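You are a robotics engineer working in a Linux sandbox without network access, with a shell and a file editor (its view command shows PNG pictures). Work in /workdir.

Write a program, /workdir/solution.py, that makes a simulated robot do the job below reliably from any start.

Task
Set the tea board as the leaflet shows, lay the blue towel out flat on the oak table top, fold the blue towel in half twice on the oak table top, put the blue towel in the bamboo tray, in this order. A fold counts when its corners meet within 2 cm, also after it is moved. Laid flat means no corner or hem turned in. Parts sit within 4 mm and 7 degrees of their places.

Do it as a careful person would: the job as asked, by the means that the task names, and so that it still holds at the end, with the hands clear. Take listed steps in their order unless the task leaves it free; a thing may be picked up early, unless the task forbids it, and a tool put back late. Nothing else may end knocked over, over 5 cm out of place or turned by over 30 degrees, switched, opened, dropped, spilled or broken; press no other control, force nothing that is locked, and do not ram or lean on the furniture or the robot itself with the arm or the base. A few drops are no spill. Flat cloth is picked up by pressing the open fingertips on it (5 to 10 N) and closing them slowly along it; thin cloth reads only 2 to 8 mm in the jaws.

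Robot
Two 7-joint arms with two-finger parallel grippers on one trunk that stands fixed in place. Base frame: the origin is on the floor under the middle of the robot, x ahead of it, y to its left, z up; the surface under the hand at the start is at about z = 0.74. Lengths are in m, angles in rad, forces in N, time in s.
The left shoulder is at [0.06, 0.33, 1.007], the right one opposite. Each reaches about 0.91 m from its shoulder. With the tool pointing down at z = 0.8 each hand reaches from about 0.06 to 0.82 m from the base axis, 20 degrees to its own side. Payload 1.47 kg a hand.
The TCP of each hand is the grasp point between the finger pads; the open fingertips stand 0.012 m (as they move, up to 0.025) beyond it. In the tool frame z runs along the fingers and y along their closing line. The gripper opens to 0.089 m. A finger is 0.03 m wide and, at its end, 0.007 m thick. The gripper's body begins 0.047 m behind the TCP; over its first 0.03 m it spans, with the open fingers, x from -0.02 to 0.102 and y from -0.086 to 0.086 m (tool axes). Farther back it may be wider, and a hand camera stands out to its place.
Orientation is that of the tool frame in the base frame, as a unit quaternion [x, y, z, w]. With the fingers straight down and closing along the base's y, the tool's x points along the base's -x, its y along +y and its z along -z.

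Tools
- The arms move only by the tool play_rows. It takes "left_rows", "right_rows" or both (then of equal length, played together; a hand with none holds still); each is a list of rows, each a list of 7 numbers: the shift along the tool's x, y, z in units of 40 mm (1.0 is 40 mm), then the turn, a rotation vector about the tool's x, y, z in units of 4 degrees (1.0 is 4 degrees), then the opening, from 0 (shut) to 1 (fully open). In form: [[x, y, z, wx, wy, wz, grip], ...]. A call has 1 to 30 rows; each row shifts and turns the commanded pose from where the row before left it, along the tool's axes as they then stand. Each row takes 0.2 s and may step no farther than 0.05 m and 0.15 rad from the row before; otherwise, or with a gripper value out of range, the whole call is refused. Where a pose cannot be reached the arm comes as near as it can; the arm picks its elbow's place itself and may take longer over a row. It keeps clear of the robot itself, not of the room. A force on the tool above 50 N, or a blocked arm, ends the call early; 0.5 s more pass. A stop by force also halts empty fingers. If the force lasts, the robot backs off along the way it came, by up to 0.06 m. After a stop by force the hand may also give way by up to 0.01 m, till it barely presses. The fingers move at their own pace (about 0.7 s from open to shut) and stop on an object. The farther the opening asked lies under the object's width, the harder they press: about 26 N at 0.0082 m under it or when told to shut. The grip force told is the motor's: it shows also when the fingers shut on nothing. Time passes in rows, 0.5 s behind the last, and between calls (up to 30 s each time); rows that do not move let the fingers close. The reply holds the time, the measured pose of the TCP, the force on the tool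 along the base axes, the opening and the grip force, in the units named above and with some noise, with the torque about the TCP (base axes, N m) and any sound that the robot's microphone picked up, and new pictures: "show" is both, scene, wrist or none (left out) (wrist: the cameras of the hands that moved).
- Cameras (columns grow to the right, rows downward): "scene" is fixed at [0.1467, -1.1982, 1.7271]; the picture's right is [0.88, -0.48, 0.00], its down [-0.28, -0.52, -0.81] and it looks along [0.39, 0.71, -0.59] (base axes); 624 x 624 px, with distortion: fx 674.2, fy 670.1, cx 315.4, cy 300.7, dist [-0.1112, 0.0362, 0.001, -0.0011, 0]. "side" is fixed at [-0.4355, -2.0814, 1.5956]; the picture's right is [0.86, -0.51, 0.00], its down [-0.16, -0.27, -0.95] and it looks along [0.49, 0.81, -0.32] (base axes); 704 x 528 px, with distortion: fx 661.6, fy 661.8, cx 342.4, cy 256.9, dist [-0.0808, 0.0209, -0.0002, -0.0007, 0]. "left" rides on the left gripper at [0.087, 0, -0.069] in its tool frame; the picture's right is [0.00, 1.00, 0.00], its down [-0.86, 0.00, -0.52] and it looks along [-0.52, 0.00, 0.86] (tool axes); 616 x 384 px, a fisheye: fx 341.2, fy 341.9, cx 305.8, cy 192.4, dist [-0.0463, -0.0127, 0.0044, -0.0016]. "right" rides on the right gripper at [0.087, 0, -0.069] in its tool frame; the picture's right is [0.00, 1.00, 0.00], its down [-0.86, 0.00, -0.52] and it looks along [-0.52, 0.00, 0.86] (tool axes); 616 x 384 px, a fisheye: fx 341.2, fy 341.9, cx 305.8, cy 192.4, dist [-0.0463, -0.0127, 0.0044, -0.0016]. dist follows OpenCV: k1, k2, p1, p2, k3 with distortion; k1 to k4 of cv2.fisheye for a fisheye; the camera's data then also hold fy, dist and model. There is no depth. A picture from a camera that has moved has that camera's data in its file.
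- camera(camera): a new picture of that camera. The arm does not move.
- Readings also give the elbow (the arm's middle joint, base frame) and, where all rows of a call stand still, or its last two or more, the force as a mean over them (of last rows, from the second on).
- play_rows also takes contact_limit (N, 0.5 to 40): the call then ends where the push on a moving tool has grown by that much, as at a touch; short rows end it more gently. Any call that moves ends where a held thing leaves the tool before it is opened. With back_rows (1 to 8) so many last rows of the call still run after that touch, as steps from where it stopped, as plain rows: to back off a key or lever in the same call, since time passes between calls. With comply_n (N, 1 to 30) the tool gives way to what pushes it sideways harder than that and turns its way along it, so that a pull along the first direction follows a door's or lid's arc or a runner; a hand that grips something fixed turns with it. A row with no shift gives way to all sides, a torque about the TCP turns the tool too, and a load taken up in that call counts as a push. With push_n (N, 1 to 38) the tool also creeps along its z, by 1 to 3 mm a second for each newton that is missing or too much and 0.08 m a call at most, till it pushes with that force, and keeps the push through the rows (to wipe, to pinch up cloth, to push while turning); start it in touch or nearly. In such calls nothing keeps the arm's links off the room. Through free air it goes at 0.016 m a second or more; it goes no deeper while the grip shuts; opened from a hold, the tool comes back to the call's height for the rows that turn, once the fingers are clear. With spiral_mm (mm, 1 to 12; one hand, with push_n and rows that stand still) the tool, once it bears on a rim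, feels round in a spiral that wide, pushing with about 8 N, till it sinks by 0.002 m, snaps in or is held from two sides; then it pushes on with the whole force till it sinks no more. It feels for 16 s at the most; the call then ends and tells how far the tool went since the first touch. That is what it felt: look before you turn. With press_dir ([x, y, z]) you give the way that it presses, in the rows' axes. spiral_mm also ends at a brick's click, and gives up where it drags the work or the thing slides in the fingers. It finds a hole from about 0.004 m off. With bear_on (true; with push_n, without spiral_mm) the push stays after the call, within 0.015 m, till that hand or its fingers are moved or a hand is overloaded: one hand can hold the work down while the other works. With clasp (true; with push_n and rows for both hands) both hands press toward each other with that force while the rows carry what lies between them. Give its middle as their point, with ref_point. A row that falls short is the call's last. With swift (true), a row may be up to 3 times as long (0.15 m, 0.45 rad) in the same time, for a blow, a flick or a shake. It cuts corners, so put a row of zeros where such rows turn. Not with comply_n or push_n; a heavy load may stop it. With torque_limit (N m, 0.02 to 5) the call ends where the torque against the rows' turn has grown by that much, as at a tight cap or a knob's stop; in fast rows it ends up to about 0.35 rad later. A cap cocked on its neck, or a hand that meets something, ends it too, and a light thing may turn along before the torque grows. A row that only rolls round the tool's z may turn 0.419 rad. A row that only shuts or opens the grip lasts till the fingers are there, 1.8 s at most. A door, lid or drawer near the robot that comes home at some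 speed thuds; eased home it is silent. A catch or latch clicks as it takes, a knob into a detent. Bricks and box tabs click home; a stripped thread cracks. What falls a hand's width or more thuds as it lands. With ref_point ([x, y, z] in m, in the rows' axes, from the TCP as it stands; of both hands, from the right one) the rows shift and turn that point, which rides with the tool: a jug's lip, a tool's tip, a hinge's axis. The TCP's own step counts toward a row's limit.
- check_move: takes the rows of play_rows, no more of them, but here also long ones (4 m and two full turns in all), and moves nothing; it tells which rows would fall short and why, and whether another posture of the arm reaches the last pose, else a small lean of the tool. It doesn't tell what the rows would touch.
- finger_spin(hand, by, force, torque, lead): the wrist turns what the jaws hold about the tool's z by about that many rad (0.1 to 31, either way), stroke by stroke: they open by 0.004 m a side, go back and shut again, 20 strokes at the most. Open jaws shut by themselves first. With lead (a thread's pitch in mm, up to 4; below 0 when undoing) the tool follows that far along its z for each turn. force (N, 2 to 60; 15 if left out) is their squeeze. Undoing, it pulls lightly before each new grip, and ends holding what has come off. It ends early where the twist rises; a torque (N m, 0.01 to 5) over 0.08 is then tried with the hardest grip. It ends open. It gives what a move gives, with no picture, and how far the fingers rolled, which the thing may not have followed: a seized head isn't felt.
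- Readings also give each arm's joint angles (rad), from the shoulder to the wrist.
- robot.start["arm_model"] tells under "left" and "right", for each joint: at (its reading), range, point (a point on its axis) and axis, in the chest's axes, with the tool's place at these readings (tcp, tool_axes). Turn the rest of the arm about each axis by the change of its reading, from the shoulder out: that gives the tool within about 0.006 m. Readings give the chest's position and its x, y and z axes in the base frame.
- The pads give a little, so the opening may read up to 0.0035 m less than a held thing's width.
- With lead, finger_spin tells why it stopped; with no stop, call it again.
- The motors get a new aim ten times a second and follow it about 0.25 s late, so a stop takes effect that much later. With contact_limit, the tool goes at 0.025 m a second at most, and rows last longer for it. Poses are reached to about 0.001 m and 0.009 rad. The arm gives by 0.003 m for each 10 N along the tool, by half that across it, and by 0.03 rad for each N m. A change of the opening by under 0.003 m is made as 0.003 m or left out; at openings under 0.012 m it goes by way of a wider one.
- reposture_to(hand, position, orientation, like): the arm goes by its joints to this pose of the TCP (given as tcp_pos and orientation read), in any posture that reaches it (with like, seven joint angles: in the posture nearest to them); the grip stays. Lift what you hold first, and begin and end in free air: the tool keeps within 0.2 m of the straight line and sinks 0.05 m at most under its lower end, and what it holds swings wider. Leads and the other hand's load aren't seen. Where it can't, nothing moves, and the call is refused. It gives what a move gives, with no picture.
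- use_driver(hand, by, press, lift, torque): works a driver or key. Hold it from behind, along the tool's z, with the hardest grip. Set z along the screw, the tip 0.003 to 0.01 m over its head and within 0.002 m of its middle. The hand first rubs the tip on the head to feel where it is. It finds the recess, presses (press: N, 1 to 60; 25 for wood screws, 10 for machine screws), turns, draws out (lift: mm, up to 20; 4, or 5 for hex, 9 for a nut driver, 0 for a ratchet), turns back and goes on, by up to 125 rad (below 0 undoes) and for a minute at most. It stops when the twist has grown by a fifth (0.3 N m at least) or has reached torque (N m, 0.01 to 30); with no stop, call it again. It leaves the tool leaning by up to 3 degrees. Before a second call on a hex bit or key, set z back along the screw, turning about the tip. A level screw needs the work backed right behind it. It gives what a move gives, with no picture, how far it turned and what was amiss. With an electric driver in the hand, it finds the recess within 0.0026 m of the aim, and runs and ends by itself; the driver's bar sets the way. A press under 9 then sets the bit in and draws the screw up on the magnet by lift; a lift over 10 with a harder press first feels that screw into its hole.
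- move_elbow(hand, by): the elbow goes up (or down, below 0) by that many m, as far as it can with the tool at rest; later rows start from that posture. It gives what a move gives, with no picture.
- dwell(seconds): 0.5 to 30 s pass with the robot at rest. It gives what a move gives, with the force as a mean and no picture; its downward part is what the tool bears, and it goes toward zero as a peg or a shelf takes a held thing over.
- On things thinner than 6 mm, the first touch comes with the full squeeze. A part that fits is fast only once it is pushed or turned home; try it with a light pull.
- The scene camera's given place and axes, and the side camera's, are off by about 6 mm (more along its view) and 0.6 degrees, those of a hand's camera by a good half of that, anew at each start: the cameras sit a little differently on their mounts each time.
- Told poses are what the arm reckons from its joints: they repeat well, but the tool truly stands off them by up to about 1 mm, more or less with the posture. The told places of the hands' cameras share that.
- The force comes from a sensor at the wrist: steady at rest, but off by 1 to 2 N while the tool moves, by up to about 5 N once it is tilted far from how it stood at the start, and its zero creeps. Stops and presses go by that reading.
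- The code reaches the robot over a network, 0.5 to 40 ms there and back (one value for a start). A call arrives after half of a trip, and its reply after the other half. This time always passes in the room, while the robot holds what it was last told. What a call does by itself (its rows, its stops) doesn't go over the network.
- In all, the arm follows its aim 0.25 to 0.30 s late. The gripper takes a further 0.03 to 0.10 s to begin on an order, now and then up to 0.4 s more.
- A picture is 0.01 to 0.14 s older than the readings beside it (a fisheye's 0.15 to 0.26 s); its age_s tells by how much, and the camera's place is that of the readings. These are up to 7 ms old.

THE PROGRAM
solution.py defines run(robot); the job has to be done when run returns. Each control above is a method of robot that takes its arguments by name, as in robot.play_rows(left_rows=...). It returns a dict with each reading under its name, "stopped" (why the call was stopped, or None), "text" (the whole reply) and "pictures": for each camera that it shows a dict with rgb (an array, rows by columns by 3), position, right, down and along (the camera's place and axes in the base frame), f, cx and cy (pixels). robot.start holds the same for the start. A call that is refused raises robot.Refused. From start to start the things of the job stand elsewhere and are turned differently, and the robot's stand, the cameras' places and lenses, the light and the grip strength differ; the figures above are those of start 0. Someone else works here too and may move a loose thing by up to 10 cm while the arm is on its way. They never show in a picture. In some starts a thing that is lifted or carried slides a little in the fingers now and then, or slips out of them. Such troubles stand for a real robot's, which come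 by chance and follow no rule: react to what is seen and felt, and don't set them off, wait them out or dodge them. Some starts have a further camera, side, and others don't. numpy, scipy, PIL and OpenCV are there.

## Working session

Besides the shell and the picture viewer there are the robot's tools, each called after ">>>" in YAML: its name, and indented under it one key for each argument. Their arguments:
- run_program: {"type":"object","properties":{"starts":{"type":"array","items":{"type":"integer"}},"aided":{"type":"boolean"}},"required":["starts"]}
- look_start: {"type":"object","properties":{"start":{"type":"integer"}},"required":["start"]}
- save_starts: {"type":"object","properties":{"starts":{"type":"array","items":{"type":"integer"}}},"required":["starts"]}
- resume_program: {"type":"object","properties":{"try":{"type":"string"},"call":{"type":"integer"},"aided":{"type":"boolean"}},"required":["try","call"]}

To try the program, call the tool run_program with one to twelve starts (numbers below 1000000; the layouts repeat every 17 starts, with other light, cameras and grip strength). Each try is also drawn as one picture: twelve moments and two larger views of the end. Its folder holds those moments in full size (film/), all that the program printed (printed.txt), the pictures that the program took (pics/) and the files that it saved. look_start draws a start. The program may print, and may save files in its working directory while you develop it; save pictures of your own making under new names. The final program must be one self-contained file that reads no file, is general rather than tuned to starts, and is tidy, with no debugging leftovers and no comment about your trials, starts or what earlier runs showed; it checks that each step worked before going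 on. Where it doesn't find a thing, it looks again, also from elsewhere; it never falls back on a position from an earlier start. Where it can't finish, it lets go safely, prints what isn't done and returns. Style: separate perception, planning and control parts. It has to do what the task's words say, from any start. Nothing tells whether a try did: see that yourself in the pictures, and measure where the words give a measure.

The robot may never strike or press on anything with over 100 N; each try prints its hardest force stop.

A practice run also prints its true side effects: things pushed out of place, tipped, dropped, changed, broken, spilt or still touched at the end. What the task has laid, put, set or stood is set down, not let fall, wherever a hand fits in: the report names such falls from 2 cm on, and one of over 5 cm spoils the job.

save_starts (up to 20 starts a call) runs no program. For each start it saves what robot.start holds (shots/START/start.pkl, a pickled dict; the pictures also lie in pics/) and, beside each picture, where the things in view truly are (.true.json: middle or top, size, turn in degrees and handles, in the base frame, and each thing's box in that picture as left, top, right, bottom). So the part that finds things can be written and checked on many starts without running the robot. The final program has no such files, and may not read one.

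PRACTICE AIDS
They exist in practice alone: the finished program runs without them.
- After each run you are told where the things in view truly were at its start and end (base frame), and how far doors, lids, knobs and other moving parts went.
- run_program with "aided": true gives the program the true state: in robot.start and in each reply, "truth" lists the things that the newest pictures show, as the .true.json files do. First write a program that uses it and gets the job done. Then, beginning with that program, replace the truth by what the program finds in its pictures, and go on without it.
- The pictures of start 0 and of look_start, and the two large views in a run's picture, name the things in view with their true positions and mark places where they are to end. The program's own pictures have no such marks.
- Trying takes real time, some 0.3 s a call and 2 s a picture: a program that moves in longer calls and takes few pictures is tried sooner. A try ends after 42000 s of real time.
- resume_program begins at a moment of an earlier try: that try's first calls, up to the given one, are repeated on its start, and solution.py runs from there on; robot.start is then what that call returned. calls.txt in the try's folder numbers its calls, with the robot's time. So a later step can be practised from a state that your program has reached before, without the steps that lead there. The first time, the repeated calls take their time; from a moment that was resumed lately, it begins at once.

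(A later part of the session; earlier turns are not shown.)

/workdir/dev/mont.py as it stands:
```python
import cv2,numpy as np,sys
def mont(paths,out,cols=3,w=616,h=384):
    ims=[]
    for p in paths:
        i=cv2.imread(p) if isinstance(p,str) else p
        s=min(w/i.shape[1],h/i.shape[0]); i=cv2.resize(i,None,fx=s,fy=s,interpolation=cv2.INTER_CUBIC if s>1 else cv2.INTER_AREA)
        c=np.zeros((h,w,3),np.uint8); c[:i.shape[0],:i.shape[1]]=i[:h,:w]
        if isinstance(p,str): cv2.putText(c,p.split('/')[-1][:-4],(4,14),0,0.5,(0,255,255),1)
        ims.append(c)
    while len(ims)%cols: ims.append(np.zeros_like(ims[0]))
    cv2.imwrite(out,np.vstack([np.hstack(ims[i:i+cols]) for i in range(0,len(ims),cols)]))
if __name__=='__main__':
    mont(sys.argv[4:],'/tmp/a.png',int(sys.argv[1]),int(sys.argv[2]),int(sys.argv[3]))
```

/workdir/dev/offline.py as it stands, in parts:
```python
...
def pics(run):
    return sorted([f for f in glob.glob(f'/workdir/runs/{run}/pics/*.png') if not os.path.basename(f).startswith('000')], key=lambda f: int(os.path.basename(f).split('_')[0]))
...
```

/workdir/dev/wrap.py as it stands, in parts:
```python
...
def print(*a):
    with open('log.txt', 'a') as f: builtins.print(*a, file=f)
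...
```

View /tmp/a.png

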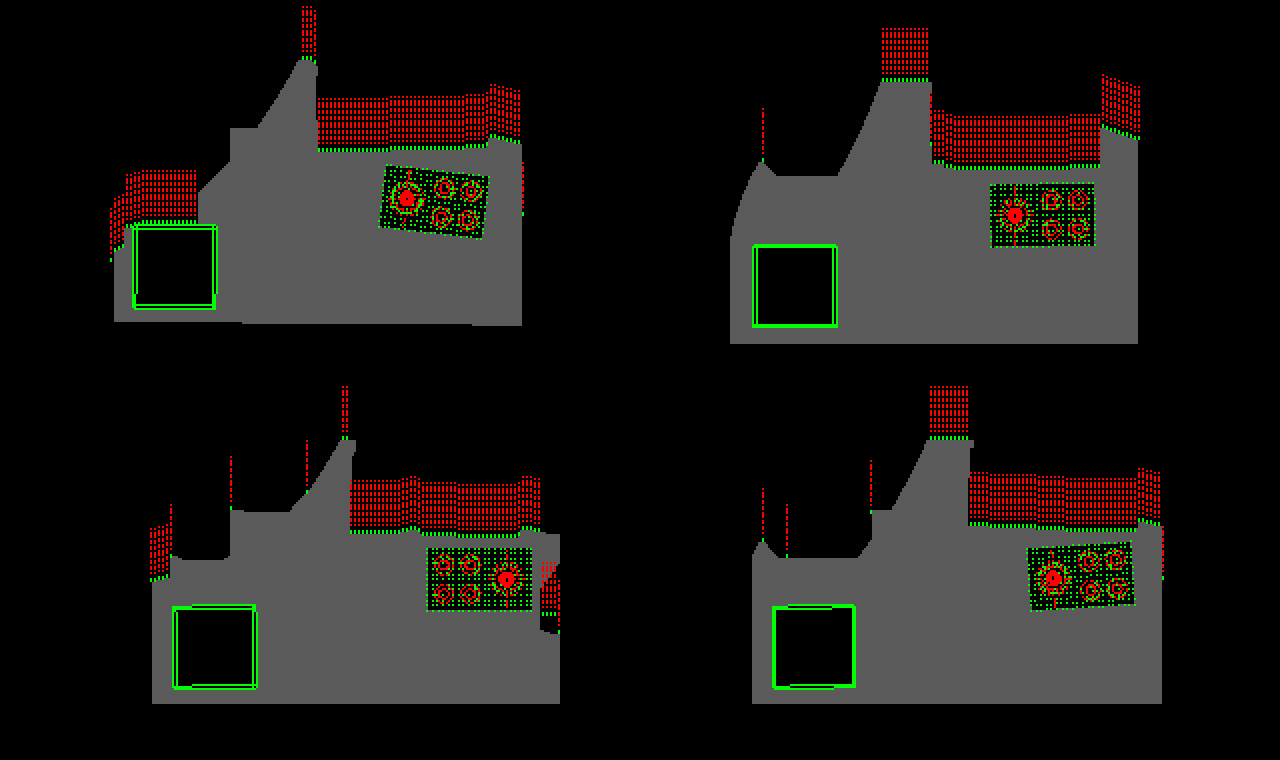

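```bash
cd /workdir; (python3 dev/offline.py 054_start500{1,2,3,4,5,6} > /tmp/o1.txt 2>&1 &) ; python3 dev/offline.py 054_start500{7,8,9} 054_start501{0,1} > /tmp/o2.txt 2>&1; sleep 25; cat /tmp/o1.txt /tmp/o2.txt | sed 's/whole 1 //; s/open 1 //; s/flat 0 //; s/open 0 //; s/area //' > /tmp/o.txt; wc /tmp/o.txt; sed -n 1,175p /tmp/o.txt | cut -c1-125
```

```text
  311  5352 21516 /tmp/o.txt
== 054_start5001
143 0.24  @ [0.34 0.2 ] | 129r 134r 141r
146 0.24  @ [0.34 0.2 ] | 
167 0.45  @ [0.58 0.2 ] | 150r
193 0.95 sides [298 278 288 283] gaps [6 3 2 2] rag 4 @ [0.36 0.2 ] | 171r
207 0.53 sides [148 308 150 300] gaps [4 2 1 2] rag 4 @ [0.37 0.25] | 196r
210 0.53 sides [148 309 149 300] gaps [4 2 0 2] rag 3 @ [0.37 0.25] | 
221 0.26 sides [154 146 151 149] gaps [5 4 2 1] rag 3 @ [0.37 0.16] | 
241 0.23 sides [131 150 130 149] gaps [1 4 3 1] rag 2 @ [0.33 0.46] | 232l
== 054_start5002
140 0.26  @ [0.43 0.13] | 126r 130r 137r
162 0.36 whole 0  @ [0.31 0.06] | 144r
164 0.37  @ [0.31 0.06] | 
187 0.46 whole 0  @ [0.58 0.06] | 168r
189 0.47  @ [0.58 0.07] | 
211 1.00 flat 1 sides [301 290 288 297] gaps [6 6 2 3] rag 4 @ [0.4  0.07] | 192r
226 0.52 sides [294 146 301 151] gaps [1 2 1 1] rag 4 @ [0.4  0.14] | 214r
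228 0.52 sides [146 299 151 296] gaps [2 1 0 2] rag 4 @ [0.4  0.14] | 
239 0.50 sides [149 297 147 283] gaps [2 2 1 7] rag 9 @ [0.4  0.14] | 
251 0.46 sides [153 277 135 274] gaps [5 4 4 3] rag 6 @ [0.4  0.13] | 242r
273 0.94 sides [295 263 295 280] gaps [9 3 4 2] rag 16 @ [0.4  0.09] | 255r
297 0.97 sides [297 287 291 280] gaps [3 7 3 5] rag 9 @ [0.52 0.07] | 280r
305 0.99 sides [294 290 292 297] gaps [ 4  7  1 10] rag 7 @ [0.53 0.07] | 
312 1.00 flat 1 sides [296 294 295 288] gaps [4 2 1 6] rag 5 @ [0.52 0.06] | 
326 0.52 sides [298 145 299 151] gaps [2 2 1 1] rag 4 @ [0.4  0.14] | 315r
328 0.52 sides [298 146 299 151] gaps [2 2 1 1] rag 4 @ [0.4  0.14] | 
339 0.52 sides [147 294 149 303] gaps [2 0 3 7] rag 6 @ [0.4  0.14] | 
341 0.52 sides [146 294 149 303] gaps [1 0 3 7] rag 6 @ [0.4  0.14] | 
352 0.51 sides [146 288 151 297] gaps [1 1 1 5] rag 4 @ [0.4  0.14] | 
354 0.51 sides [147 287 149 298] gaps [2 1 1 5] rag 4 @ [0.4  0.14] | 
365 0.50 sides [147 285 148 291] gaps [2 1 1 2] rag 5 @ [0.4  0.14] | 
384 0.48 sides [282 154 293 140] gaps [ 1  3 42  1] rag 28 @ [0.34 0.1 ] | 368r
395 0.48 sides [286 143 291 142] gaps [ 2  3 36  1] rag 25 @ [0.34 0.11] | 387r
415 0.80 sides [239 295 232 287] gaps [2 6 5 1] rag 10 @ [0.4  0.06] | 398r
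437 0.97 whole 0 sides [284 295 290 292] gaps [5 1 2 9] rag 7 @ [0.54 0.08] | 419r
440 0.98 sides [283 295 292 292] gaps [ 4  2  2 10] rag 8 @ [0.54 0.08] | 
447 0.97 sides [292 292 289 295] gaps [10  5 13  5] rag 13 @ [0.55 0.08] | 
454 0.99 sides [297 291 291 294] gaps [3 6 9 3] rag 13 @ [0.54 0.08] | 
474 0.98 sides [295 290 297 287] gaps [11  4  7  4] rag 8 @ [0.4  0.09] | 457r
481 1.00 flat 1 sides [296 290 295 295] gaps [2 4 7 3] rag 6 @ [0.39 0.09] | 
495 0.53 sides [298 145 304 153] gaps [3 2 1 0] rag 4 @ [0.4  0.14] | 485r
497 0.52 sides [298 146 304 153] gaps [2 3 1 1] rag 3 @ [0.4  0.14] | 
507 0.26 sides [153 153 146 150] gaps [7 3 3 2] rag 4 @ [0.4  0.06] | 
525 0.23 sides [133 150 130 150] gaps [2 5 2 1] rag 3 @ [0.38 0.35] | 517l
== 054_start5003
158 0.34  @ [0.41 0.16] | 144r 148r 155r
181 0.89 sides [281 304 259 274] gaps [10 15  3  2] rag 12 @ [0.37 0.13] | 161r
201 0.98 sides [293 293 280 297] gaps [6 6 4 2] rag 12 @ [0.49 0.12] | 184r
209 0.99 sides [288 291 298 295] gaps [6 3 4 1] rag 9 @ [0.49 0.12] | 
229 1.00 flat 1 sides [285 296 298 294] gaps [1 4 2 4] rag 4 @ [0.37 0.1 ] | 212r
244 0.53 sides [300 147 309 153] gaps [0 2 1 2] rag 3 @ [0.37 0.19] | 233r
246 0.53 sides [300 146 309 153] gaps [1 2 0 2] rag 4 @ [0.37 0.19] | 
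256 0.27 sides [152 152 149 157] gaps [9 1 1 6] rag 6 @ [0.37 0.1 ] | 
283 0.45  @ [0.33 0.02] | 267l
304 0.70  @ [0.32 0.09] | 287r
324 0.97 whole 0 sides [295 299 280 289] gaps [19  8  3  1] rag 15 @ [0.48 0.12] | 307r
326 0.97 sides [295 298 279 289] gaps [19  8  3  1] rag 15 @ [0.48 0.11] | 
334 0.97 sides [290 294 293 283] gaps [17  6  7  3] rag 13 @ [0.49 0.12] | 
342 0.99 sides [294 296 290 291] gaps [12  5  6  1] rag 8 @ [0.48 0.11] | 
349 0.99 sides [294 297 291 290] gaps [11  4  8  1] rag 8 @ [0.47 0.1 ] | 
359 0.99 sides [294 296 291 291] gaps [12  4  8  2] rag 8 @ [0.47 0.1 ] | 352r
379 0.88 sides [279 247 295 288] gaps [ 2 40  1  2] rag 30 @ [0.42 0.07] | 362r
401 0.94 sides [277 288 283 296] gaps [17  5  1  3] rag 13 @ [0.49 0.11] | 382r
408 0.91 sides [271 281 286 291] gaps [17  4  1  3] rag 14 @ [0.51 0.11] | 
428 0.99 flat 1 sides [292 287 294 294] gaps [1 5 3 6] rag 5 @ [0.38 0.11] | 411r
445 0.52 sides [142 302 154 304] gaps [9 1 2 6] rag 7 @ [0.37 0.2 ] | 432r
447 0.52 sides [142 300 154 306] gaps [10  1  3  7] rag 7 @ [0.37 0.2 ] | 
457 0.26 sides [149 151 149 155] gaps [4 4 3 7] rag 5 @ [0.37 0.11] | 
475 0.26 sides [150 149 147 157] gaps [4 4 2 4] rag 3 @ [0.36 0.11] | 467l
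493 0.62  @ [0.3  0.03] | 477l
511 0.85 sides [316 200 278 313] gaps [17 15  1 15] rag 14 @ [0.52 0.06] | 496r
533 0.95 sides [282 279 294 294] gaps [12  2  7  6] rag 8 @ [0.38 0.11] | 515r
541 0.95 sides [280 292 292 287] gaps [ 3  8  7 12] rag 9 @ [0.37 0.1 ] | 
548 0.97 sides [282 293 299 287] gaps [ 3  7  4 15] rag 10 @ [0.36 0.11] | 
555 0.99 sides [293 294 289 290] gaps [1 5 4 8] rag 5 @ [0.37 0.09] | 
562 0.99 sides [287 291 296 295] gaps [ 3  3  2 15] rag 10 @ [0.36 0.11] | 
581 0.98 sides [285 292 288 296] gaps [ 4  4  1 10] rag 6 @ [0.4  0.08] | 566r
588 0.98 sides [293 287 297 284] gaps [9 4 4 3] rag 6 @ [0.42 0.07] | 
596 0.99 sides [294 285 294 301] gaps [10  4  3  7] rag 6 @ [0.43 0.07] | 
603 1.00 sides [295 288 296 296] gaps [9 2 4 3] rag 6 @ [0.42 0.08] | 
625 0.97 sides [283 292 288 296] gaps [4 2 1 8] rag 5 @ [0.4  0.07] | 606r
632 1.00 flat 1 sides [298 295 287 294] gaps [4 6 1 7] rag 5 @ [0.41 0.07] | 
645 0.53 sides [149 308 150 296] gaps [2 0 1 1] rag 5 @ [0.37 0.19] | 635r
647 0.53 sides [150 308 149 296] gaps [3 1 0 1] rag 6 @ [0.37 0.19] | 
656 0.48 sides [151 280 148 275] gaps [ 2  1 12  5] rag 10 @ [0.37 0.18] | 
674 0.97 sides [292 276 297 299] gaps [32  3  5  2] rag 24 @ [0.37 0.12] | 659r
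682 0.99 sides [296 297 291 290] gaps [ 8  5  2 30] rag 23 @ [0.36 0.12] | 
689 0.99 sides [292 295 297 291] gaps [30  1  6  2] rag 22 @ [0.36 0.12] | 
697 0.98 sides [290 294 299 288] gaps [26  1  6  4] rag 21 @ [0.32 0.16] | 
702 0.98 sides [290 294 299 288] gaps [28  1  6  3] rag 22 @ [0.32 0.16] | 700r
721 0.95 sides [298 282 291 279] gaps [22  2  1  1] rag 15 @ [0.41 0.08] | 705r
728 0.95 sides [276 294 282 294] gaps [ 2  1  2 19] rag 13 @ [0.43 0.08] | 
735 0.95 sides [281 295 281 292] gaps [ 2  2  2 19] rag 14 @ [0.44 0.08] | 
743 0.96 sides [280 295 281 298] gaps [ 2  1  1 10] rag 7 @ [0.44 0.09] | 
751 0.95 sides [297 278 297 275] gaps [8 2 2 1] rag 6 @ [0.42 0.12] | 
769 0.92 sides [280 292 260 300] gaps [ 3  4  1 16] rag 11 @ [0.4  0.08] | 754r
789 0.90 sides [268 287 267 298] gaps [ 4  1  8 19] rag 13 @ [0.41 0.08] | 772r
807 0.86 sides [261 289 246 298] gaps [ 3  8  7 16] rag 11 @ [0.53 0.11] | 792r
827 0.68 sides [193 292 210 294] gaps [ 3  3 21  7] rag 15 @ [0.33 0.11] | 810r
849 0.45  @ [0.33 0.03] | 830l
870 0.45  @ [0.3  0.08] | 853r
888 0.44  @ [0.29 0.08] | 873r
901 0.46  @ [0.29 0.09] | 890r
922 0.38  @ [0.31 0.2 ] | 905r
945 0.36  @ [0.6 0.1] | 925r
966 0.39  @ [0.31 0.19] | 948r
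978 0.43  @ [0.3  0.19] | 968r
997 0.71 sides [283 204 261 255] gaps [33  4  0  3] rag 28 @ [0.55 0.16] | 981r
999 0.78 sides [207 267 301 281] gaps [ 4  2 18 32] rag 22 @ [0.56 0.16] | 
1018 0.94 sides [280 293 283 280] gaps [ 4  6 13  1] rag 9 @ [0.38 0.11] | 1002r
1027 0.96 sides [287 294 289 284] gaps [11  4 14  4] rag 9 @ [0.37 0.11] | 
1034 0.98 sides [284 294 294 289] gaps [10  4  8  5] rag 8 @ [0.38 0.12] | 
1051 0.50 sides [145 306 148 287] gaps [ 7  2  0 10] rag 7 @ [0.37 0.19] | 1038r
1053 0.51 sides [147 305 148 287] gaps [ 9  3  1 11] rag 8 @ [0.37 0.19] | 
1061 0.48 sides [285 147 279 147] gaps [13  7  3  1] rag 9 @ [0.37 0.18] | 
1074 0.49 sides [144 297 146 281] gaps [5 7 2 9] rag 6 @ [0.38 0.18] | 1064r
1094 0.90 sides [271 294 270 280] gaps [10  4  6  1] rag 10 @ [0.36 0.12] | 1077r
== 054_start5004
153 0.24  @ [0.38 0.1 ] | 140r 144r 151r
156 0.24  @ [0.37 0.1 ] | 
178 0.37  @ [0.34 0.05] | 161r
199 0.95 whole 0 sides [282 283 290 294] gaps [ 6  0 16  7] rag 13 @ [0.54 0.07] | 181r
201 0.95 sides [282 283 291 294] gaps [6 1 6 6] rag 14 @ [0.54 0.07] | 
209 0.97 sides [276 289 303 294] gaps [ 6  0 10  6] rag 18 @ [0.55 0.07] | 
217 0.96 sides [279 286 290 294] gaps [6 1 3 5] rag 15 @ [0.54 0.07] | 
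225 0.96 sides [281 282 299 293] gaps [7 3 5 6] rag 11 @ [0.56 0.07] | 
233 0.99 flat 1 sides [289 292 291 296] gaps [3 2 4 3] rag 6 @ [0.54 0.06] | 
251 0.52 sides [146 304 149 299] gaps [2 1 2 1] rag 5 @ [0.4  0.15] | 236r
253 0.52 sides [144 306 150 297] gaps [1 1 1 2] rag 4 @ [0.4  0.15] | 
263 0.26 sides [154 148 149 151] gaps [6 2 3 2] rag 4 @ [0.4  0.07] | 
283 0.28 sides [156 160 156 151] gaps [ 2  4 10  2] rag 9 @ [0.39 0.35] | 274l
302 0.37  @ [0.39 0.07] | 285l
322 0.84 sides [238 259 317 281] gaps [29 18  9 23] rag 27 @ [0.37 0.03] | 306r
342 0.98 flat 1 sides [295 288 290 293] gaps [2 7 2 6] rag 7 @ [0.52 0.07] | 325r
357 0.53 sides [146 308 150 298] gaps [5 1 3 2] rag 6 @ [0.4  0.15] | 345r
359 0.53 sides [298 144 309 151] gaps [2 4 1 4] rag 5 @ [0.4  0.15] | 
369 0.26 sides [148 149 152 152] gaps [2 3 4 7] rag 4 @ [0.4  0.07] | 
388 0.24 sides [146 150 130 148] gaps [2 3 6 1] rag 7 @ [0.39 0.36] | 380l
405 0.20  @ [0.42 0.05] | 391l
427 0.86 sides [298 283 287 229] gaps [ 6  3  3 12] rag 11 @ [0.34 0.1 ] | 410r
429 0.87 sides [299 294 288 231] gaps [ 7 17  3 12] rag 11 @ [0.34 0.1 ] | 
440 0.79  @ [0.34 0.09] | 433r
460 0.93 whole 0 sides [273 286 275 302] gaps [12  3  4  8] rag 10 @ [0.54 0.08] | 443r
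462 0.93 sides [273 285 274 302] gaps [12  3  3  7] rag 12 @ [0.54 0.08] | 
470 0.94 sides [275 290 285 295] gaps [12  8  1  7] rag 9 @ [0.55 0.08] | 
477 0.94 sides [273 288 285 296] gaps [11 16  1  6] rag 12 @ [0.57 0.08] | 
484 0.96 sides [279 294 283 299] gaps [8 2 1 6] rag 10 @ [0.55 0.07] | 
492 0.98 sides [298 282 292 295] gaps [7 6 1 5] rag 8 @ [0.53 0.05] | 
512 0.93 sides [302 270 278 285] gaps [ 9 10  3  1] rag 20 @ [0.45 0.05] | 495r
531 0.94 whole 0 sides [275 287 275 302] gaps [10  7  2  7] rag 13 @ [0.45 0.06] | 515r
534 0.94 sides [274 287 275 302] gaps [9 7 2 7] rag 13 @ [0.45 0.06] | 
541 0.96 sides [283 291 283 297] gaps [9 3 3 7] rag 13 @ [0.47 0.06] | 
548 0.98 sides [291 294 279 296] gaps [9 1 1 6] rag 7 @ [0.47 0.06] | 
555 1.00 flat 1 sides [296 295 285 297] gaps [6 1 2 6] rag 5 @ [0.45 0.04] | 
569 0.53 sides [149 308 152 301] gaps [8 1 2 7] rag 6 @ [0.4  0.15] | 558r
571 0.53 sides [148 308 152 300] gaps [8 1 2 6] rag 6 @ [0.4  0.15] | 
580 0.27 sides [146 152 152 157] gaps [6 3 1 7] rag 5 @ [0.4  0.06] | 
599 0.24 sides [135 148 135 152] gaps [1 5 2 0] rag 3 @ [0.39 0.36] | 591l
== 054_start5005
114 0.22 whole 0  @ [0.48 0.12] | 107r 109r 111r
116 0.19  @ [0.48 0.13] | 
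150 0.23  @ [0.48 0.13] | 136r 141r 148r
173 0.39  @ [0.57 0.09] | 154r
198 0.66  @ [0.37 0.1 ] | 176r
221 0.98 flat 1 sides [294 285 293 291] gaps [5 4 3 5] rag 7 @ [0.52 0.1 ] | 201r
237 0.52 sides [147 309 153 283] gaps [5 1 1 3] rag 4 @ [0.41 0.14] | 224r
239 0.52 sides [146 309 153 284] gaps [5 1 1 2] rag 4 @ [0.41 0.14] | 
249 0.27 sides [148 154 146 156] gaps [4 3 2 6] rag 4 @ [0.41 0.05] | 
279 0.28  @ [0.38 0.  ] | 260l
301 0.64 sides [239 241 191 290] gaps [ 5  7  6 23] rag 21 @ [0.4  0.13] | 282r
321 0.86 whole 0 sides [260 305 261 268] gaps [ 3  0 31  1] rag 21 @ [0.56 0.1 ] | 304r
323 0.87 sides [261 306 263 268] gaps [ 3  1 21  1] rag 16 @ [0.56 0.1 ] | 
342 0.95 whole 0 sides [280 287 290 292] gaps [13  6  3  6] rag 13 @ [0.55 0.1 ] | 326r
344 0.95 sides [280 287 290 292] gaps [13  6  3  2] rag 13 @ [0.54 0.1 ] | 
352 0.99 flat 1 sides [297 287 288 296] gaps [4 3 3 1] rag 6 @ [0.53 0.11] | 
```

```bash
cd /workdir; sed -n 176,320p /tmp/o.txt | cut -c1-105
```

```text
367 0.53 sides [146 311 153 292] gaps [3 2 0 2] rag 3 @ [0.41 0.14] | 355r
377 0.48 sides [148 280 150 271] gaps [4 3 7 3] rag 9 @ [0.4  0.13] | 370r
388 0.47 sides [273 149 268 149] gaps [6 4 3 9] rag 7 @ [0.39 0.13] | 380r
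407 0.86 sides [259 271 269 278] gaps [2 1 8 6] rag 30 == 054_start5007
197 0.26  @ [0.41 0.18] | 179r 184r 195r
219 0.67 sides [196 227 326 243] gaps [21 25 15 39] rag 27 @ [0.36 0.12] | 201r
239 0.96 sides [283 289 289 286] gaps [4 4 3 6] rag 12 @ [0.5  0.12] | 223r
247 0.97 sides [287 294 296 285] gaps [5 2 6 6] rag 10 @ [0.51 0.12] | 
268 0.98 sides [282 296 290 292] gaps [2 1 4 4] rag 5 @ [0.42 0.11] | 250r
291 0.97 sides [298 284 287 287] gaps [5 5 3 3] rag 9 @ [0.45 0.08] | 272r
299 0.99 flat 1 sides [295 289 291 296] gaps [5 5 3 4] rag 5 @ [0.46 0.08] | 
313 0.51 sides [144 300 147 295] gaps [5 2 1 4] rag 10 @ [0.4  0.19] | 302r
315 0.51 sides [143 300 148 295] gaps [5 1 0 3] rag 8 @ [0.4  0.19] | 
325 0.26 sides [149 147 146 150] gaps [4 4 2 3] rag 3 @ [0.4  0.11] | 
345 0.25 sides [152 151 147 141] gaps [4 7 1 0] rag 6 @ [0.38 0.4 ] | 336l
362 0.48 sides [196 283 243 232] gaps [ 1 54 25 51] rag 26 @ [0.42 0.13] | 347l
384 0.89 sides [234 288 316 302] gaps [25 17 17 29] rag 21 @ [0.36 0.1 ] | 365r
404 0.87 sides [288 275 258 292] gaps [ 5  6 16 40] rag 32 @ [0.56 0.1 ] | 388r
427 0.79 sides [238 282 228 299] gaps [ 2  5  4 15] rag 18 @ [0.4  0.14] | 407r
447 0.97 sides [296 287 290 285] gaps [11  3  3  3] rag 8 @ [0.52 0.1 ] | 430r
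454 0.97 sides [294 278 291 299] gaps [14  3  2 10] rag 10 @ [0.53 0.11] | 
462 0.95 sides [295 283 280 300] gaps [11  6 10 13] rag 17 @ [0.54 0.11] | 
469 0.99 sides [295 291 293 294] gaps [9 2 6 5] rag 6 @ [0.52 0.12] | 
489 0.98 sides [296 279 292 298] gaps [ 9  2  1 10] rag 8 @ [0.46 0.07] | 472r
497 0.97 sides [293 281 292 295] gaps [9 2 2 8] rag 6 @ [0.47 0.06] | 
505 0.99 sides [289 294 292 296] gaps [ 9  1 10 10] rag 10 @ [0.48 0.06] | 
512 1.00 flat 1 sides [296 292 293 297] gaps [7 2 7 7] rag 7 @ [0.47 0.08] | 
526 0.53 sides [145 305 154 302] gaps [2 1 1 5] rag 3 @ [0.4  0.19] | 515r
528 0.53 sides [144 306 154 302] gaps [1 1 1 6] rag 4 @ [0.4  0.19] | 
537 0.27 sides [149 153 152 151] gaps [7 2 3 6] rag 4 @ [0.4  0.11] | 
556 0.23 sides [134 148 133 151] gaps [2 4 3 1] rag 3 @ [0.38 0.4 ] | 548l
== 054_start5008
157 0.33  @ [0.43 0.1 ] | 143r 147r 154r
184 0.99 sides [295 291 290 299] gaps [ 6  4  1 27] rag 19 @ [0.38 0.02] | 162r
207 0.99 flat 1 sides [299 292 288 291] gaps [5 6 4 0] rag 7 @ [0.45 0.02] | 190r
222 0.52 sides [295 146 306 151] gaps [4 2 2 1] rag 4 @ [0.4  0.14] | 211r
224 0.52 sides [294 145 306 151] gaps [4 2 1 2] rag 4 @ [0.4  0.14] | 
234 0.27 sides [153 150 151 150] gaps [5 7 1 2] rag 5 @ [0.4  0.06] | 
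263 0.46  @ [ 0.37 -0.12] | 247r
284 0.87 sides [304 324 291 218] gaps [23 34 38  7] rag 27 @ [0.37 0.08] | 266r
303 0.86 whole 0 sides [297 313 306 215] gaps [19 20 34 14] rag 24 @ [0.36 0.08] | 287r
305 0.86 sides [296 326 311 215] gaps [15 32 33 21] rag 23 @ [0.36 0.08] | 
327 0.79  @ [0.37 0.08] | 309r
347 0.94 whole 0 sides [292 277 282 296] gaps [21  2 23  5] rag 16 @ [0.54 0.09] | 330r
349 0.94 sides [292 277 283 296] gaps [21  1 21  5] rag 17 @ [0.54 0.09] | 
357 0.94 sides [291 274 289 297] gaps [21  3 23  5] rag 17 @ [0.54 0.09] | 
364 0.97 sides [293 281 289 297] gaps [ 6  1 24  2] rag 18 @ [0.53 0.08] | 
372 0.97 sides [286 290 295 292] gaps [ 5  5 26  2] rag 18 @ [0.56 0.1 ] | 
391 1.00 whole 0 sides [297 294 294 294] gaps [22  8  2  1] rag 16 @ [0.54 0.07] | 375r
393 1.00 sides [297 294 294 295] gaps [22  6  2  1] rag 17 @ [0.54 0.07] | 
400 1.00 sides [296 292 296 293] gaps [13  6  3  3] rag 10 @ [0.52 0.09] | 
408 1.00 sides [296 293 294 295] gaps [9 7 3 2] rag 9 @ [0.51 0.1 ] | 
427 1.00 sides [294 290 292 299] gaps [ 7  2  3 11] rag 8 @ [0.53 0.08] | 411r
434 1.01 sides [293 296 292 299] gaps [8 3 3 7] rag 9 @ [0.52 0.1 ] | 
454 1.00 sides [297 291 291 301] gaps [ 7  8  4 11] rag 8 @ [0.45 0.03] | 437r
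461 1.01 sides [296 294 291 298] gaps [5 8 3 8] rag 6 @ [0.44 0.04] | 
469 1.00 sides [299 292 291 298] gaps [6 8 3 9] rag 7 @ [0.48 0.01] | 
489 1.00 sides [299 287 289 301] gaps [ 7 11  3 12] rag 8 @ [0.45 0.03] | 472r
496 1.00 sides [297 289 289 301] gaps [ 6  9  2 10] rag 7 @ [0.43 0.01] | 
503 1.01 sides [298 293 291 298] gaps [ 5 10  3 11] rag 8 @ [ 0.46 -0.01] | 
511 1.01 sides [299 295 291 297] gaps [ 4 10  2  8] rag 7 @ [0.44 0.01] | 
531 1.00 sides [297 288 291 301] gaps [ 6 10  1 11] rag 8 @ [0.45 0.02] | 514r
538 1.01 sides [298 298 293 292] gaps [10  5  9  1] rag 7 @ [0.47 0.01] | 
545 1.01 sides [297 298 293 292] gaps [ 7  5 10  1] rag 7 @ [0.46 0.02] | 
567 0.96 sides [297 278 284 291] gaps [ 8 11  2  7] rag 8 @ [0.55 0.05] | 548r
574 0.97 sides [290 293 287 292] gaps [ 7 11 17  6] rag 14 @ [0.56 0.05] | 
582 0.99 sides [295 290 294 291] gaps [ 5 10 10  7] rag 9 @ [0.55 0.04] | 
589 0.99 sides [294 296 295 289] gaps [ 5  9 11  6] rag 11 @ [0.54 0.03] | 
608 0.99 sides [291 293 299 290] gaps [4 9 8 4] rag 6 @ [0.42 0.02] | 592r
615 1.00 sides [295 293 296 293] gaps [6 9 6 4] rag 7 @ [0.39 0.  ] | 
635 0.91 sides [297 261 292 267] gaps [8 7 0 1] rag 18 @ [0.45 0.03] | 618r
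653 0.88 sides [294 264 289 259] gaps [9 9 2 4] rag 6 @ [0.46 0.02] | 638r
670 0.65  @ [ 0.38 -0.03] | 655l
688 0.78 whole 0 sides [345 243 230 332] gaps [12 66  0 41] rag 36 @ [0.6  0.01] | 673r
690 0.77 sides [348 241 235 338] gaps [12 68  1 50] rag 36 @ [0.6  0.01] | 
711 0.98 sides [292 292 289 293] gaps [8 3 7 1] rag 6 @ [0.42 0.03] | 693r
718 0.99 sides [297 290 284 298] gaps [12  2  5  1] rag 8 @ [0.41 0.04] | 
737 1.00 flat 1 sides [297 294 289 294] gaps [4 5 2 0] rag 5 @ [0.45 0.02] | 721r
750 0.52 sides [148 311 153 283] gaps [4 0 1 2] rag 4 @ [0.4  0.14] | 740r
769 0.94 sides [289 275 294 284] gaps [12  1 14  0] rag 10 @ [0.41 0.04] | 753r
776 0.97 sides [298 270 294 294] gaps [12  1 13  2] rag 9 @ [0.4  0.05] | 
783 1.00 sides [296 291 293 293] gaps [11  4 10  1] rag 8 @ [0.41 0.04] | 
802 0.98 sides [278 295 297 293] gaps [ 5 12  1 12] rag 8 @ [0.41 0.02] | 787r
810 0.99 sides [290 294 293 295] gaps [ 3 10  0 10] rag 7 @ [0.42 0.  ] | 
817 1.00 sides [288 293 297 297] gaps [ 3 10  1 12] rag 8 @ [0.41 0.02] | 
836 0.99 sides [300 287 289 290] gaps [5 4 8 1] rag 7 @ [0.45 0.02] | 820r
850 0.53 sides [145 312 152 293] gaps [1 1 0 2] rag 5 @ [0.4  0.14] | 839r
868 0.88 sides [285 242 297 278] gaps [7 4 8 1] rag 12 @ [0.41 0.04] | 853r
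888 0.98 sides [295 290 296 285] gaps [10  2 10  2] rag 7 @ [0.54 0.05] | 871r
895 0.99 sides [291 290 294 296] gaps [10  1 11  8] rag 9 @ [0.54 0.06] | 
902 1.00 sides [288 295 298 294] gaps [ 1 10  4  6] rag 6 @ [0.53 0.07] | 
909 1.00 flat 1 sides [291 296 292 295] gaps [1 1 2 5] rag 4 @ [0.53 0.07] | 
923 0.52 sides [144 309 153 288] gaps [1 1 1 2] rag 4 @ [0.4  0.14] | 912r
925 0.52 sides [144 309 153 288] gaps [1 1 1 1] rag 4 @ [0.4  0.14] | 
937 0.26 sides [144 153 150 149] gaps [4 2 3 4] rag 3 @ [0.4  0.06] | 
956 0.23 sides [133 148 130 150] gaps [2 3 2 1] rag 2 @ [0.38 0.35] | 948l
== 054_start5009
141 0.25  @ [0.43 0.06] | 127r 132r 138r
167 0.75 sides [174 281 313 290] gaps [ 2  9 18 31] rag 19 @ [0.33 0.02] | 145r
190 0.95 whole 0 sides [295 281 276 299] gaps [7 6 8 8] rag 12 @ [0.47 0.02] | 171r
192 0.95 sides [296 282 277 299] gaps [ 7  7 10  7] rag 11 @ [0.47 0.02] | 
200 0.97 sides [287 287 295 293] gaps [6 5 9 7] rag 9 @ [0.48 0.02] | 
208 0.97 sides [283 291 294 294] gaps [7 3 2 7] rag 8 @ [0.49 0.03] | 
230 0.99 flat 1 sides [294 286 294 293] gaps [2 2 3 2] rag 4 @ [0.36 0.02] | 212r
248 0.53 sides [145 306 151 300] gaps [1 1 0 5] rag 5 @ [0.35 0.09] | 233r
251 0.53 sides [146 306 152 301] gaps [1 1 1 5] rag 5 @ [0.35 0.09] | 
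261 0.27 sides [148 152 151 152] gaps [4 1 2 4] rag 3 @ [0.35 0.  ] | 
281 0.23 sides [129 150 131 150] gaps [0 4 2 1] rag 3 @ [0.33 0.3 ] | 271l
== 054_start5010
140 0.26 sides [178 142 176 124] gaps [14 21  9 16] rag 14 @ [0.47 0.1 ] | 126r 131r 137r
165 0.69 whole 0 sides [244 240 298 203] gaps [20 16  8 20] rag 35 @ [0.36 0.05] | 144r
167 0.68 sides [238 240 302 204] gaps [22 15  8 25] rag 34 @ [0.36 0.05] | 
188 0.96 whole 0 sides [282 293 293 286] gaps [4 6 5 5] rag 10 @ [0.53 0.07] | 171r
190 0.96 sides [282 294 292 285] gaps [4 6 6 3] rag 9 @ [0.53 0.07] | 
198 0.97 sides [287 293 295 283] gaps [4 6 6 5] rag 11 @ [0.54 0.07] | 
219 0.97 sides [275 296 287 296] gaps [ 1  5 13  1] rag 14 @ [0.41 0.07] | 201r
228 0.99 whole 0 sides [285 296 296 295] gaps [ 6  5 12  4] rag 9 @ [0.42 0.09] | 
230 0.99 sides [285 296 297 295] gaps [ 7  4 13  4] rag 9 @ [0.42 0.09] | 
250 0.98 sides [297 294 284 289] gaps [8 4 6 2] rag 6 @ [0.46 0.05] | 233r
257 1.00 flat 1 sides [294 288 293 298] gaps [6 7 1 5] rag 6 @ [0.44 0.07] | 
272 0.53 sides [148 303 151 298] gaps [4 1 1 2] rag 3 @ [0.4  0.14] | 261r
274 0.53 sides [147 302 153 300] gaps [4 1 1 4] rag 4 @ [0.4  0.14] | 
284 0.26 sides [146 154 150 151] gaps [6 4 3 4] rag 4 @ [0.4  0.06] | 
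303 0.23 sides [129 150 129 150] gaps [2 3 3 0] rag 3 @ [0.39 0.35] | 294l
== 054_start5011
140 0.29  @ [0.52 0.07] | 126r 130r 137r
165 0.78 sides [284 296 236 238] gaps [ 6 17  3  0] rag 27 @ [ 0.49 -0.  ] | 144r
189 0.98 whole 0 sides [294 285 293 284] gaps [3 4 2 3] rag 11 @ [ 0.59 -0.02] | 168r
191 0.97 sides [294 284 294 284] gaps [3 3 2 3] rag 11 @ [ 0.59 -0.02] | 
211 0.97 sides [279 296 281 295] gaps [1 3 2 3] rag 15 @ [ 0.5  -0.01] | 194r
235 1.00 whole 0 sides [297 287 295 296] gaps [4 3 1 6] rag 4 @ [0.54 0.  ] | 214r
237 1.00 flat 1 sides [297 287 295 296] gaps [4 2 1 2] rag 3 @ [0.54 0.  ] | 
251 0.53 sides [146 306 152 297] gaps [1 0 1 3] rag 5 @ [0.5  0.09] | 240r
254 0.53 sides [146 305 152 297] gaps [1 0 1 4] rag 5 @ [0.5  0.09] | 
265 0.27 sides [150 151 151 152] gaps [9 1 2 5] rag 6 @ [0.5  0.01] | 
284 0.22 sides [128 149 123 148] gaps [2 6 2 0] rag 4 @ [0.49 0.3 ] | 276l
```

```bash
cd /workdir; cat > dev/durs.py <<'EOF'
"""durations of the calls between the camera calls that show a once folded towel"""
import sys, re
sys.path.insert(0, '/workdir/dev')
from offline import pics
import os
def table(run):
    L = [l.split() for l in open(f'/workdir/runs/{run}/calls.txt') if l[0].isdigit()]
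    F = pics(run); cams = [i for i, l in enumerate(L) if l[3] == 'camera']
    assert len(F) == len(cams), (len(F), len(cams))
    out = {}
    for f, a, b in zip(F, cams, cams[1:] + [len(L)]):
        out[int(os.path.basename(f).split('_')[0])] = (int(L[a][0]), ' '.join('%.1f%s' % (float(L[i][1]) - float(L[i - 1][1]), '' if L[i][3] == 'play_rows' else L[i][3][0]) for i in range(a + 1, b)))
    return out
if __name__ == '__main__':
    for spec in sys.argv[1:]:
        s, ns = spec.split(':'); T = table('054_start' + s if len(s) == 4 else s)
        for n in ns.split(','): print(s, n, T[int(n)])
EOF
python3 dev/durs.py 5001:210,221,232 5002:228,328,341,354,497 5003:246,256,447,457,467,647,1053 5004:253,274,359,380,571,591 5005:239,249; grep -h "scoop" runs/050_start2649/trace.txt | cut -c1-170
```

```text
5001 210 (176, '4.3 1.2 2.7 3.1 5.0 1.3 1.5 4.5 1.2m')
5001 221 (186, '4.4 1.5 2.3 1.9 2.4 1.5 2.3 1.1 3.6')
5001 232 (196, '1.3 1.9 3.3 5.3 6.0 1.6 4.8')
5002 228 (192, '3.4 1.2m 1.2 2.8 3.2 2.9 1.4 1.6 3.8')
5002 328 (284, '3.3 1.2 2.8 3.7 3.0 1.0 1.4 1.6 3.8')
5002 341 (296, '3.2 1.2 2.8 3.1 3.0 1.0 1.4 1.6 3.8')
5002 354 (308, '3.4 1.2 2.8 3.2 3.0 0.9 1.4 1.6 3.8')
5002 497 (444, '3.3 1.2 2.8 3.2 5.2 1.3 1.6 3.4')
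5003 246 (209, '3.4 1.1 3.0 3.2 5.2 1.3 1.6 3.6')
5003 256 (218, '4.2 1.5 2.4 2.0 2.3 1.6 2.4 1.1 3.4')
5003 447 (397, '3.5 1.2 3.0 3.2 5.1 1.4 1.6 3.7')
5003 457 (406, '4.1 1.6 2.3 2.0 2.4 1.6 2.3 1.3 3.6')
5003 467 (416, '1.4 1.9 3.3 1.0 1.5 3.8')
5003 647 (589, '3.7 1.3 2.9 3.2 1.4 1.5 4.0')
5003 1053 (984, '3.4 1.2 2.5 3.2 1.4 1.5 4.8')
5004 253 (215, '3.3 1.2 2.9 3.1 5.2 1.3 1.6 3.3')
5004 274 (234, '1.5 1.9 8.0 5.2 5.9 1.5 4.6')
5004 359 (313, '4.0 1.3 2.9 3.2 5.1 1.4 1.5 4.1')
5004 380 (332, '1.4 1.8 8.1 5.1 1.4 1.5 4.6')
5004 571 (514, '3.3 1.2 2.9 3.1 5.3 1.4 1.5 3.4')
5004 591 (533, '1.3 2.0 8.0 5.2 1.1 1.5 4.6')
5005 239 (204, '3.2 1.1 2.8 3.2 5.1 1.4 1.5 3.4')
5005 249 (213, '3.9 1.6 2.3 2.0 2.3 1.8 2.3 1.2 3.4')
180 t=310.3 real=1575 come_to_scoop/travel/_call  | l [0.3994, 0.3201, 0.8447] F[0.3, -0.3, 0.1] op0.0603 M[0.05, 0.08, -0.03] ff0 q 0.2 0.2 -0.7 2.4 0.9 1.4 -1.1
181 camera pics/214_right.png g/come_to_scoop/view
182 t=313.6 real=1583 come_to_scoop/travel/_call  | r [0.3596, -0.5498, 1.0384] F[-0.1, -0.7, 0.2] op0.0883 M[0.09, 0.01, 0.0] ff0 q 0.4 -0.6 -0.8 2.2 -0.4 1.4 -1.2
184 t=316.1 real=1589 g/scoop/_call  | l [0.3985, 0.3034, 0.8022] F[0.1, -0.5, 0.0] op0.0603 M[0.06, 0.06, -0.01] ff0 q 0.3 0.3 -0.7 2.4 1.1 1.3 -1.2
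185 t=318.9 real=1599 g/scoop/_call  | l [0.3986, 0.2639, 0.7912] F[0.2, -0.7, 0.1] op0.0603 M[0.09, 0.06, -0.03] ff0 q 0.3 0.3 -0.6 2.5 1.1 1.3 -1.2
186 t=322.0 real=1627 scoop/glide/_call  | l [0.3988, 0.2837, 0.7802] F[0.4, -0.7, 0.2] op0.0028 M[0.09, 0.08, -0.04] ff28 q 0.3 0.4 -0.6 2.5 1.1 1.3 -1.3
```

```bash
cd /workdir; cat > dev/crop.py <<'EOF'
import sys, glob, cv2, numpy as np
sys.path.insert(0, '/workdir/dev')
from mont import mont
ims = []
for spec in sys.argv[2:]:
    s, ns = spec.split(':')
    for n in ns.split(','):
        f = glob.glob(f'/workdir/runs/{s if "_" in s else "054_start" + s}/pics/{int(n):03d}_*.png')[0]; i = cv2.imread(f)
        b = (i[..., 0].astype(int) > i[..., 2].astype(int) + 25).astype(np.uint8); k, lab, st, _ = cv2.connectedComponentsWithStats(cv2.morphologyEx(b, cv2.MORPH_CLOSE, np.ones((9, 9))))
        x, y, w, h, _ = st[1 + np.argmax(st[1:, 4])]; r = max(w, h) // 2 + 22
        c = cv2.resize(cv2.getRectSubPix(i, (2 * r, 2 * r), (x + w / 2, y + h / 2)), (460, 460), interpolation=cv2.INTER_CUBIC)
        cv2.putText(c, f'{s[-4:]} {n}', (4, 16), 0, 0.6, (0, 255, 255), 2); ims.append(c)
mont(ims, '/tmp/a.png', int(sys.argv[1]), 460, 460)
EOF
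python3 dev/crop.py 4 5002:228,239,328,339 5003:647,656 5005:367,377 5008:750,850,923 5005:239; python3 dev/offline.py 054_start5005 054_start5006 | sed 's/whole 1 //; s/open 1 //; s/flat 0 //; s/open 0 //; s/area //' | cut -c1-100 | awk 'NR>17'
```

```text
367 0.53 sides [146 311 153 292] gaps [3 2 0 2] rag 3 @ [0.41 0.14] | 355r
377 0.48 sides [148 280 150 271] gaps [4 3 7 3] rag 9 @ [0.4  0.13] | 370r
388 0.47 sides [273 149 268 149] gaps [6 4 3 9] rag 7 @ [0.39 0.13] | 380r
407 0.86 sides [259 271 269 278] gaps [2 1 8 6] rag 30 @ [0.42 0.11] | 391r
426 0.97 sides [282 288 298 295] gaps [4 9 8 2] rag 7 @ [0.54 0.1 ] | 410r
433 1.00 flat 1 sides [292 295 291 295] gaps [3 0 6 1] rag 7 @ [0.54 0.1 ] | 
447 0.53 sides [295 148 309 150] gaps [1 3 1 0] rag 4 @ [0.41 0.14] | 436r
449 0.53 sides [297 148 308 149] gaps [1 4 1 0] rag 4 @ [0.41 0.14] | 
459 0.26 sides [146 152 149 152] gaps [1 2 1 4] rag 4 @ [0.41 0.05] | 
478 0.22 sides [148 128 150 128] gaps [2 1 0 1] rag 2 @ [0.38 0.35] | 469l
== 054_start5006
118 0.24  @ [0.43 0.02] | 107r 113r 116r
121 0.22  @ [0.43 0.02] | 
156 0.23  @ [0.43 0.02] | 141r 145r 152r
180 0.45 whole 0 sides [241 129 275 178] gaps [15 17  9 10] rag 24 @ [ 0.32 -0.05] | 159r
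182 0.44 sides [227 125 280 185] gaps [14  8 10 13] rag 18 @ [ 0.32 -0.04] | 
203 0.55  @ [ 0.57 -0.08] | 185r
205 0.55  @ [ 0.57 -0.08] | 
227 1.00 sides [294 288 294 299] gaps [4 4 3 8] rag 5 @ [ 0.41 -0.04] | 209r
236 1.00 flat 1 sides [292 289 296 299] gaps [5 4 4 5] rag 4 @ [ 0.4  -0.03] | 
251 0.53 sides [300 144 306 154] gaps [4 3 0 2] rag 2 @ [0.39 0.04] | 239r
253 0.53 sides [300 144 305 153] gaps [5 3 0 1] rag 4 @ [0.39 0.04] | 
264 0.27 sides [154 157 150 152] gaps [ 4 14  2  2] rag 10 @ [ 0.39 -0.04] | 
291 0.40  @ [ 0.36 -0.2 ] | 275r
312 0.36  @ [ 0.31 -0.09] | 295r
333 0.60  @ [ 0.37 -0.09] | 316r
354 0.81 sides [274 227 284 278] gaps [20  2  4  7] rag 19 @ [ 0.52 -0.06] | 337r
374 0.96 sides [292 285 290 285] gaps [9 4 4 0] rag 10 @ [ 0.51 -0.05] | 357r
382 0.96 sides [289 281 287 295] gaps [7 6 6 8] rag 7 @ [ 0.53 -0.04] | 
389 0.95 sides [291 278 290 290] gaps [7 6 6 2] rag 7 @ [ 0.53 -0.04] | 
396 0.94 sides [294 277 277 298] gaps [7 9 3 8] rag 16 @ [ 0.54 -0.03] | 
404 0.94 sides [294 277 282 290] gaps [6 5 5 7] rag 11 @ [ 0.53 -0.04] | 
409 0.94 sides [293 278 282 291] gaps [6 5 4 7] rag 10 @ [ 0.53 -0.04] | 407r
414 0.94 sides [293 281 282 288] gaps [6 5 6 5] rag 8 @ [ 0.53 -0.04] | 412r
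420 0.94 sides [294 279 282 290] gaps [7 5 5 6] rag 10 @ [ 0.53 -0.04] | 418r
439 0.46  @ [ 0.42 -0.06] | 422l
460 0.96 sides [280 295 288 291] gaps [4 4 7 5] rag 7 @ [ 0.53 -0.04] | 442r
470 0.95 sides [270 290 300 291] gaps [ 5  2 14  5] rag 11 @ [ 0.53 -0.04] | 
478 0.93 sides [266 278 308 296] gaps [10  4 19  5] rag 15 @ [ 0.54 -0.03] | 
498 0.97 sides [268 294 301 294] gaps [1 8 9 8] rag 20 @ [ 0.42 -0.04] | 481r
518 0.99 sides [297 293 294 290] gaps [ 6  4 10  7] rag 8 @ [ 0.46 -0.05] | 501r
525 0.99 sides [289 290 297 295] gaps [ 4  9 10  5] rag 9 @ [ 0.46 -0.05] | 
532 1.00 sides [293 294 294 297] gaps [ 3 12  7  6] rag 9 @ [ 0.47 -0.06] | 
539 0.99 sides [297 293 289 292] gaps [ 6  5 11  1] rag 9 @ [ 0.48 -0.06] | 
558 0.99 sides [297 294 289 286] gaps [ 4 14  1  3] rag 10 @ [ 0.44 -0.04] | 542r
565 1.00 sides [296 293 293 293] gaps [ 3 10  1  2] rag 8 @ [ 0.44 -0.05] | 
586 0.97 sides [284 285 294 297] gaps [12  5  0  4] rag 8 @ [ 0.45 -0.05] | 568r
593 0.99 sides [295 297 292 288] gaps [ 3 11  4  1] rag 8 @ [ 0.46 -0.05] | 
601 1.00 sides [296 292 293 293] gaps [ 3 10  2  3] rag 7 @ [ 0.45 -0.06] | 
621 0.96 sides [295 280 296 279] gaps [5 1 2 1] rag 5 @ [ 0.54 -0.04] | 605r
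628 0.92 sides [259 288 292 297] gaps [6 2 9 6] rag 8 @ [ 0.55 -0.03] | 
647 0.91 sides [297 262 297 269] gaps [11  2  7  1] rag 9 @ [ 0.41 -0.04] | 632r
667 0.97 whole 0 sides [299 299 286 277] gaps [9 1 9 2] rag 13 @ [ 0.46 -0.05] | 650r
669 0.97 sides [299 299 286 277] gaps [10  3  9  1] rag 12 @ [ 0.46 -0.05] | 
676 0.99 sides [292 290 293 298] gaps [2 7 3 9] rag 6 @ [ 0.47 -0.05] | 
683 1.00 sides [289 293 295 299] gaps [3 6 3 8] rag 5 @ [ 0.46 -0.03] | 
705 0.99 sides [302 293 285 290] gaps [10  2  1  5] rag 7 @ [ 0.46 -0.05] | 686r
712 1.00 sides [299 290 290 292] gaps [9 3 3 3] rag 6 @ [ 0.44 -0.04] | 
733 0.98 sides [297 285 277 300] gaps [2 4 2 8] rag 16 @ [ 0.45 -0.05] | 715r
740 1.00 sides [291 290 297 298] gaps [2 1 3 8] rag 5 @ [ 0.46 -0.04] | 
747 1.00 flat 1 sides [291 293 294 297] gaps [2 1 2 6] rag 4 @ [ 0.45 -0.03] | 
760 0.53 sides [144 309 152 301] gaps [1 1 2 4] rag 5 @ [0.39 0.04] | 750r
762 0.53 sides [144 309 152 302] gaps [2 1 2 5] rag 4 @ [0.39 0.04] | 
773 0.27 sides [153 148 153 153] gaps [6 8 2 4] rag 5 @ [ 0.39 -0.04] | 
791 0.25 sides [140 155 134 152] gaps [2 6 2 1] rag 5 @ [0.38 0.25] | 783l
```

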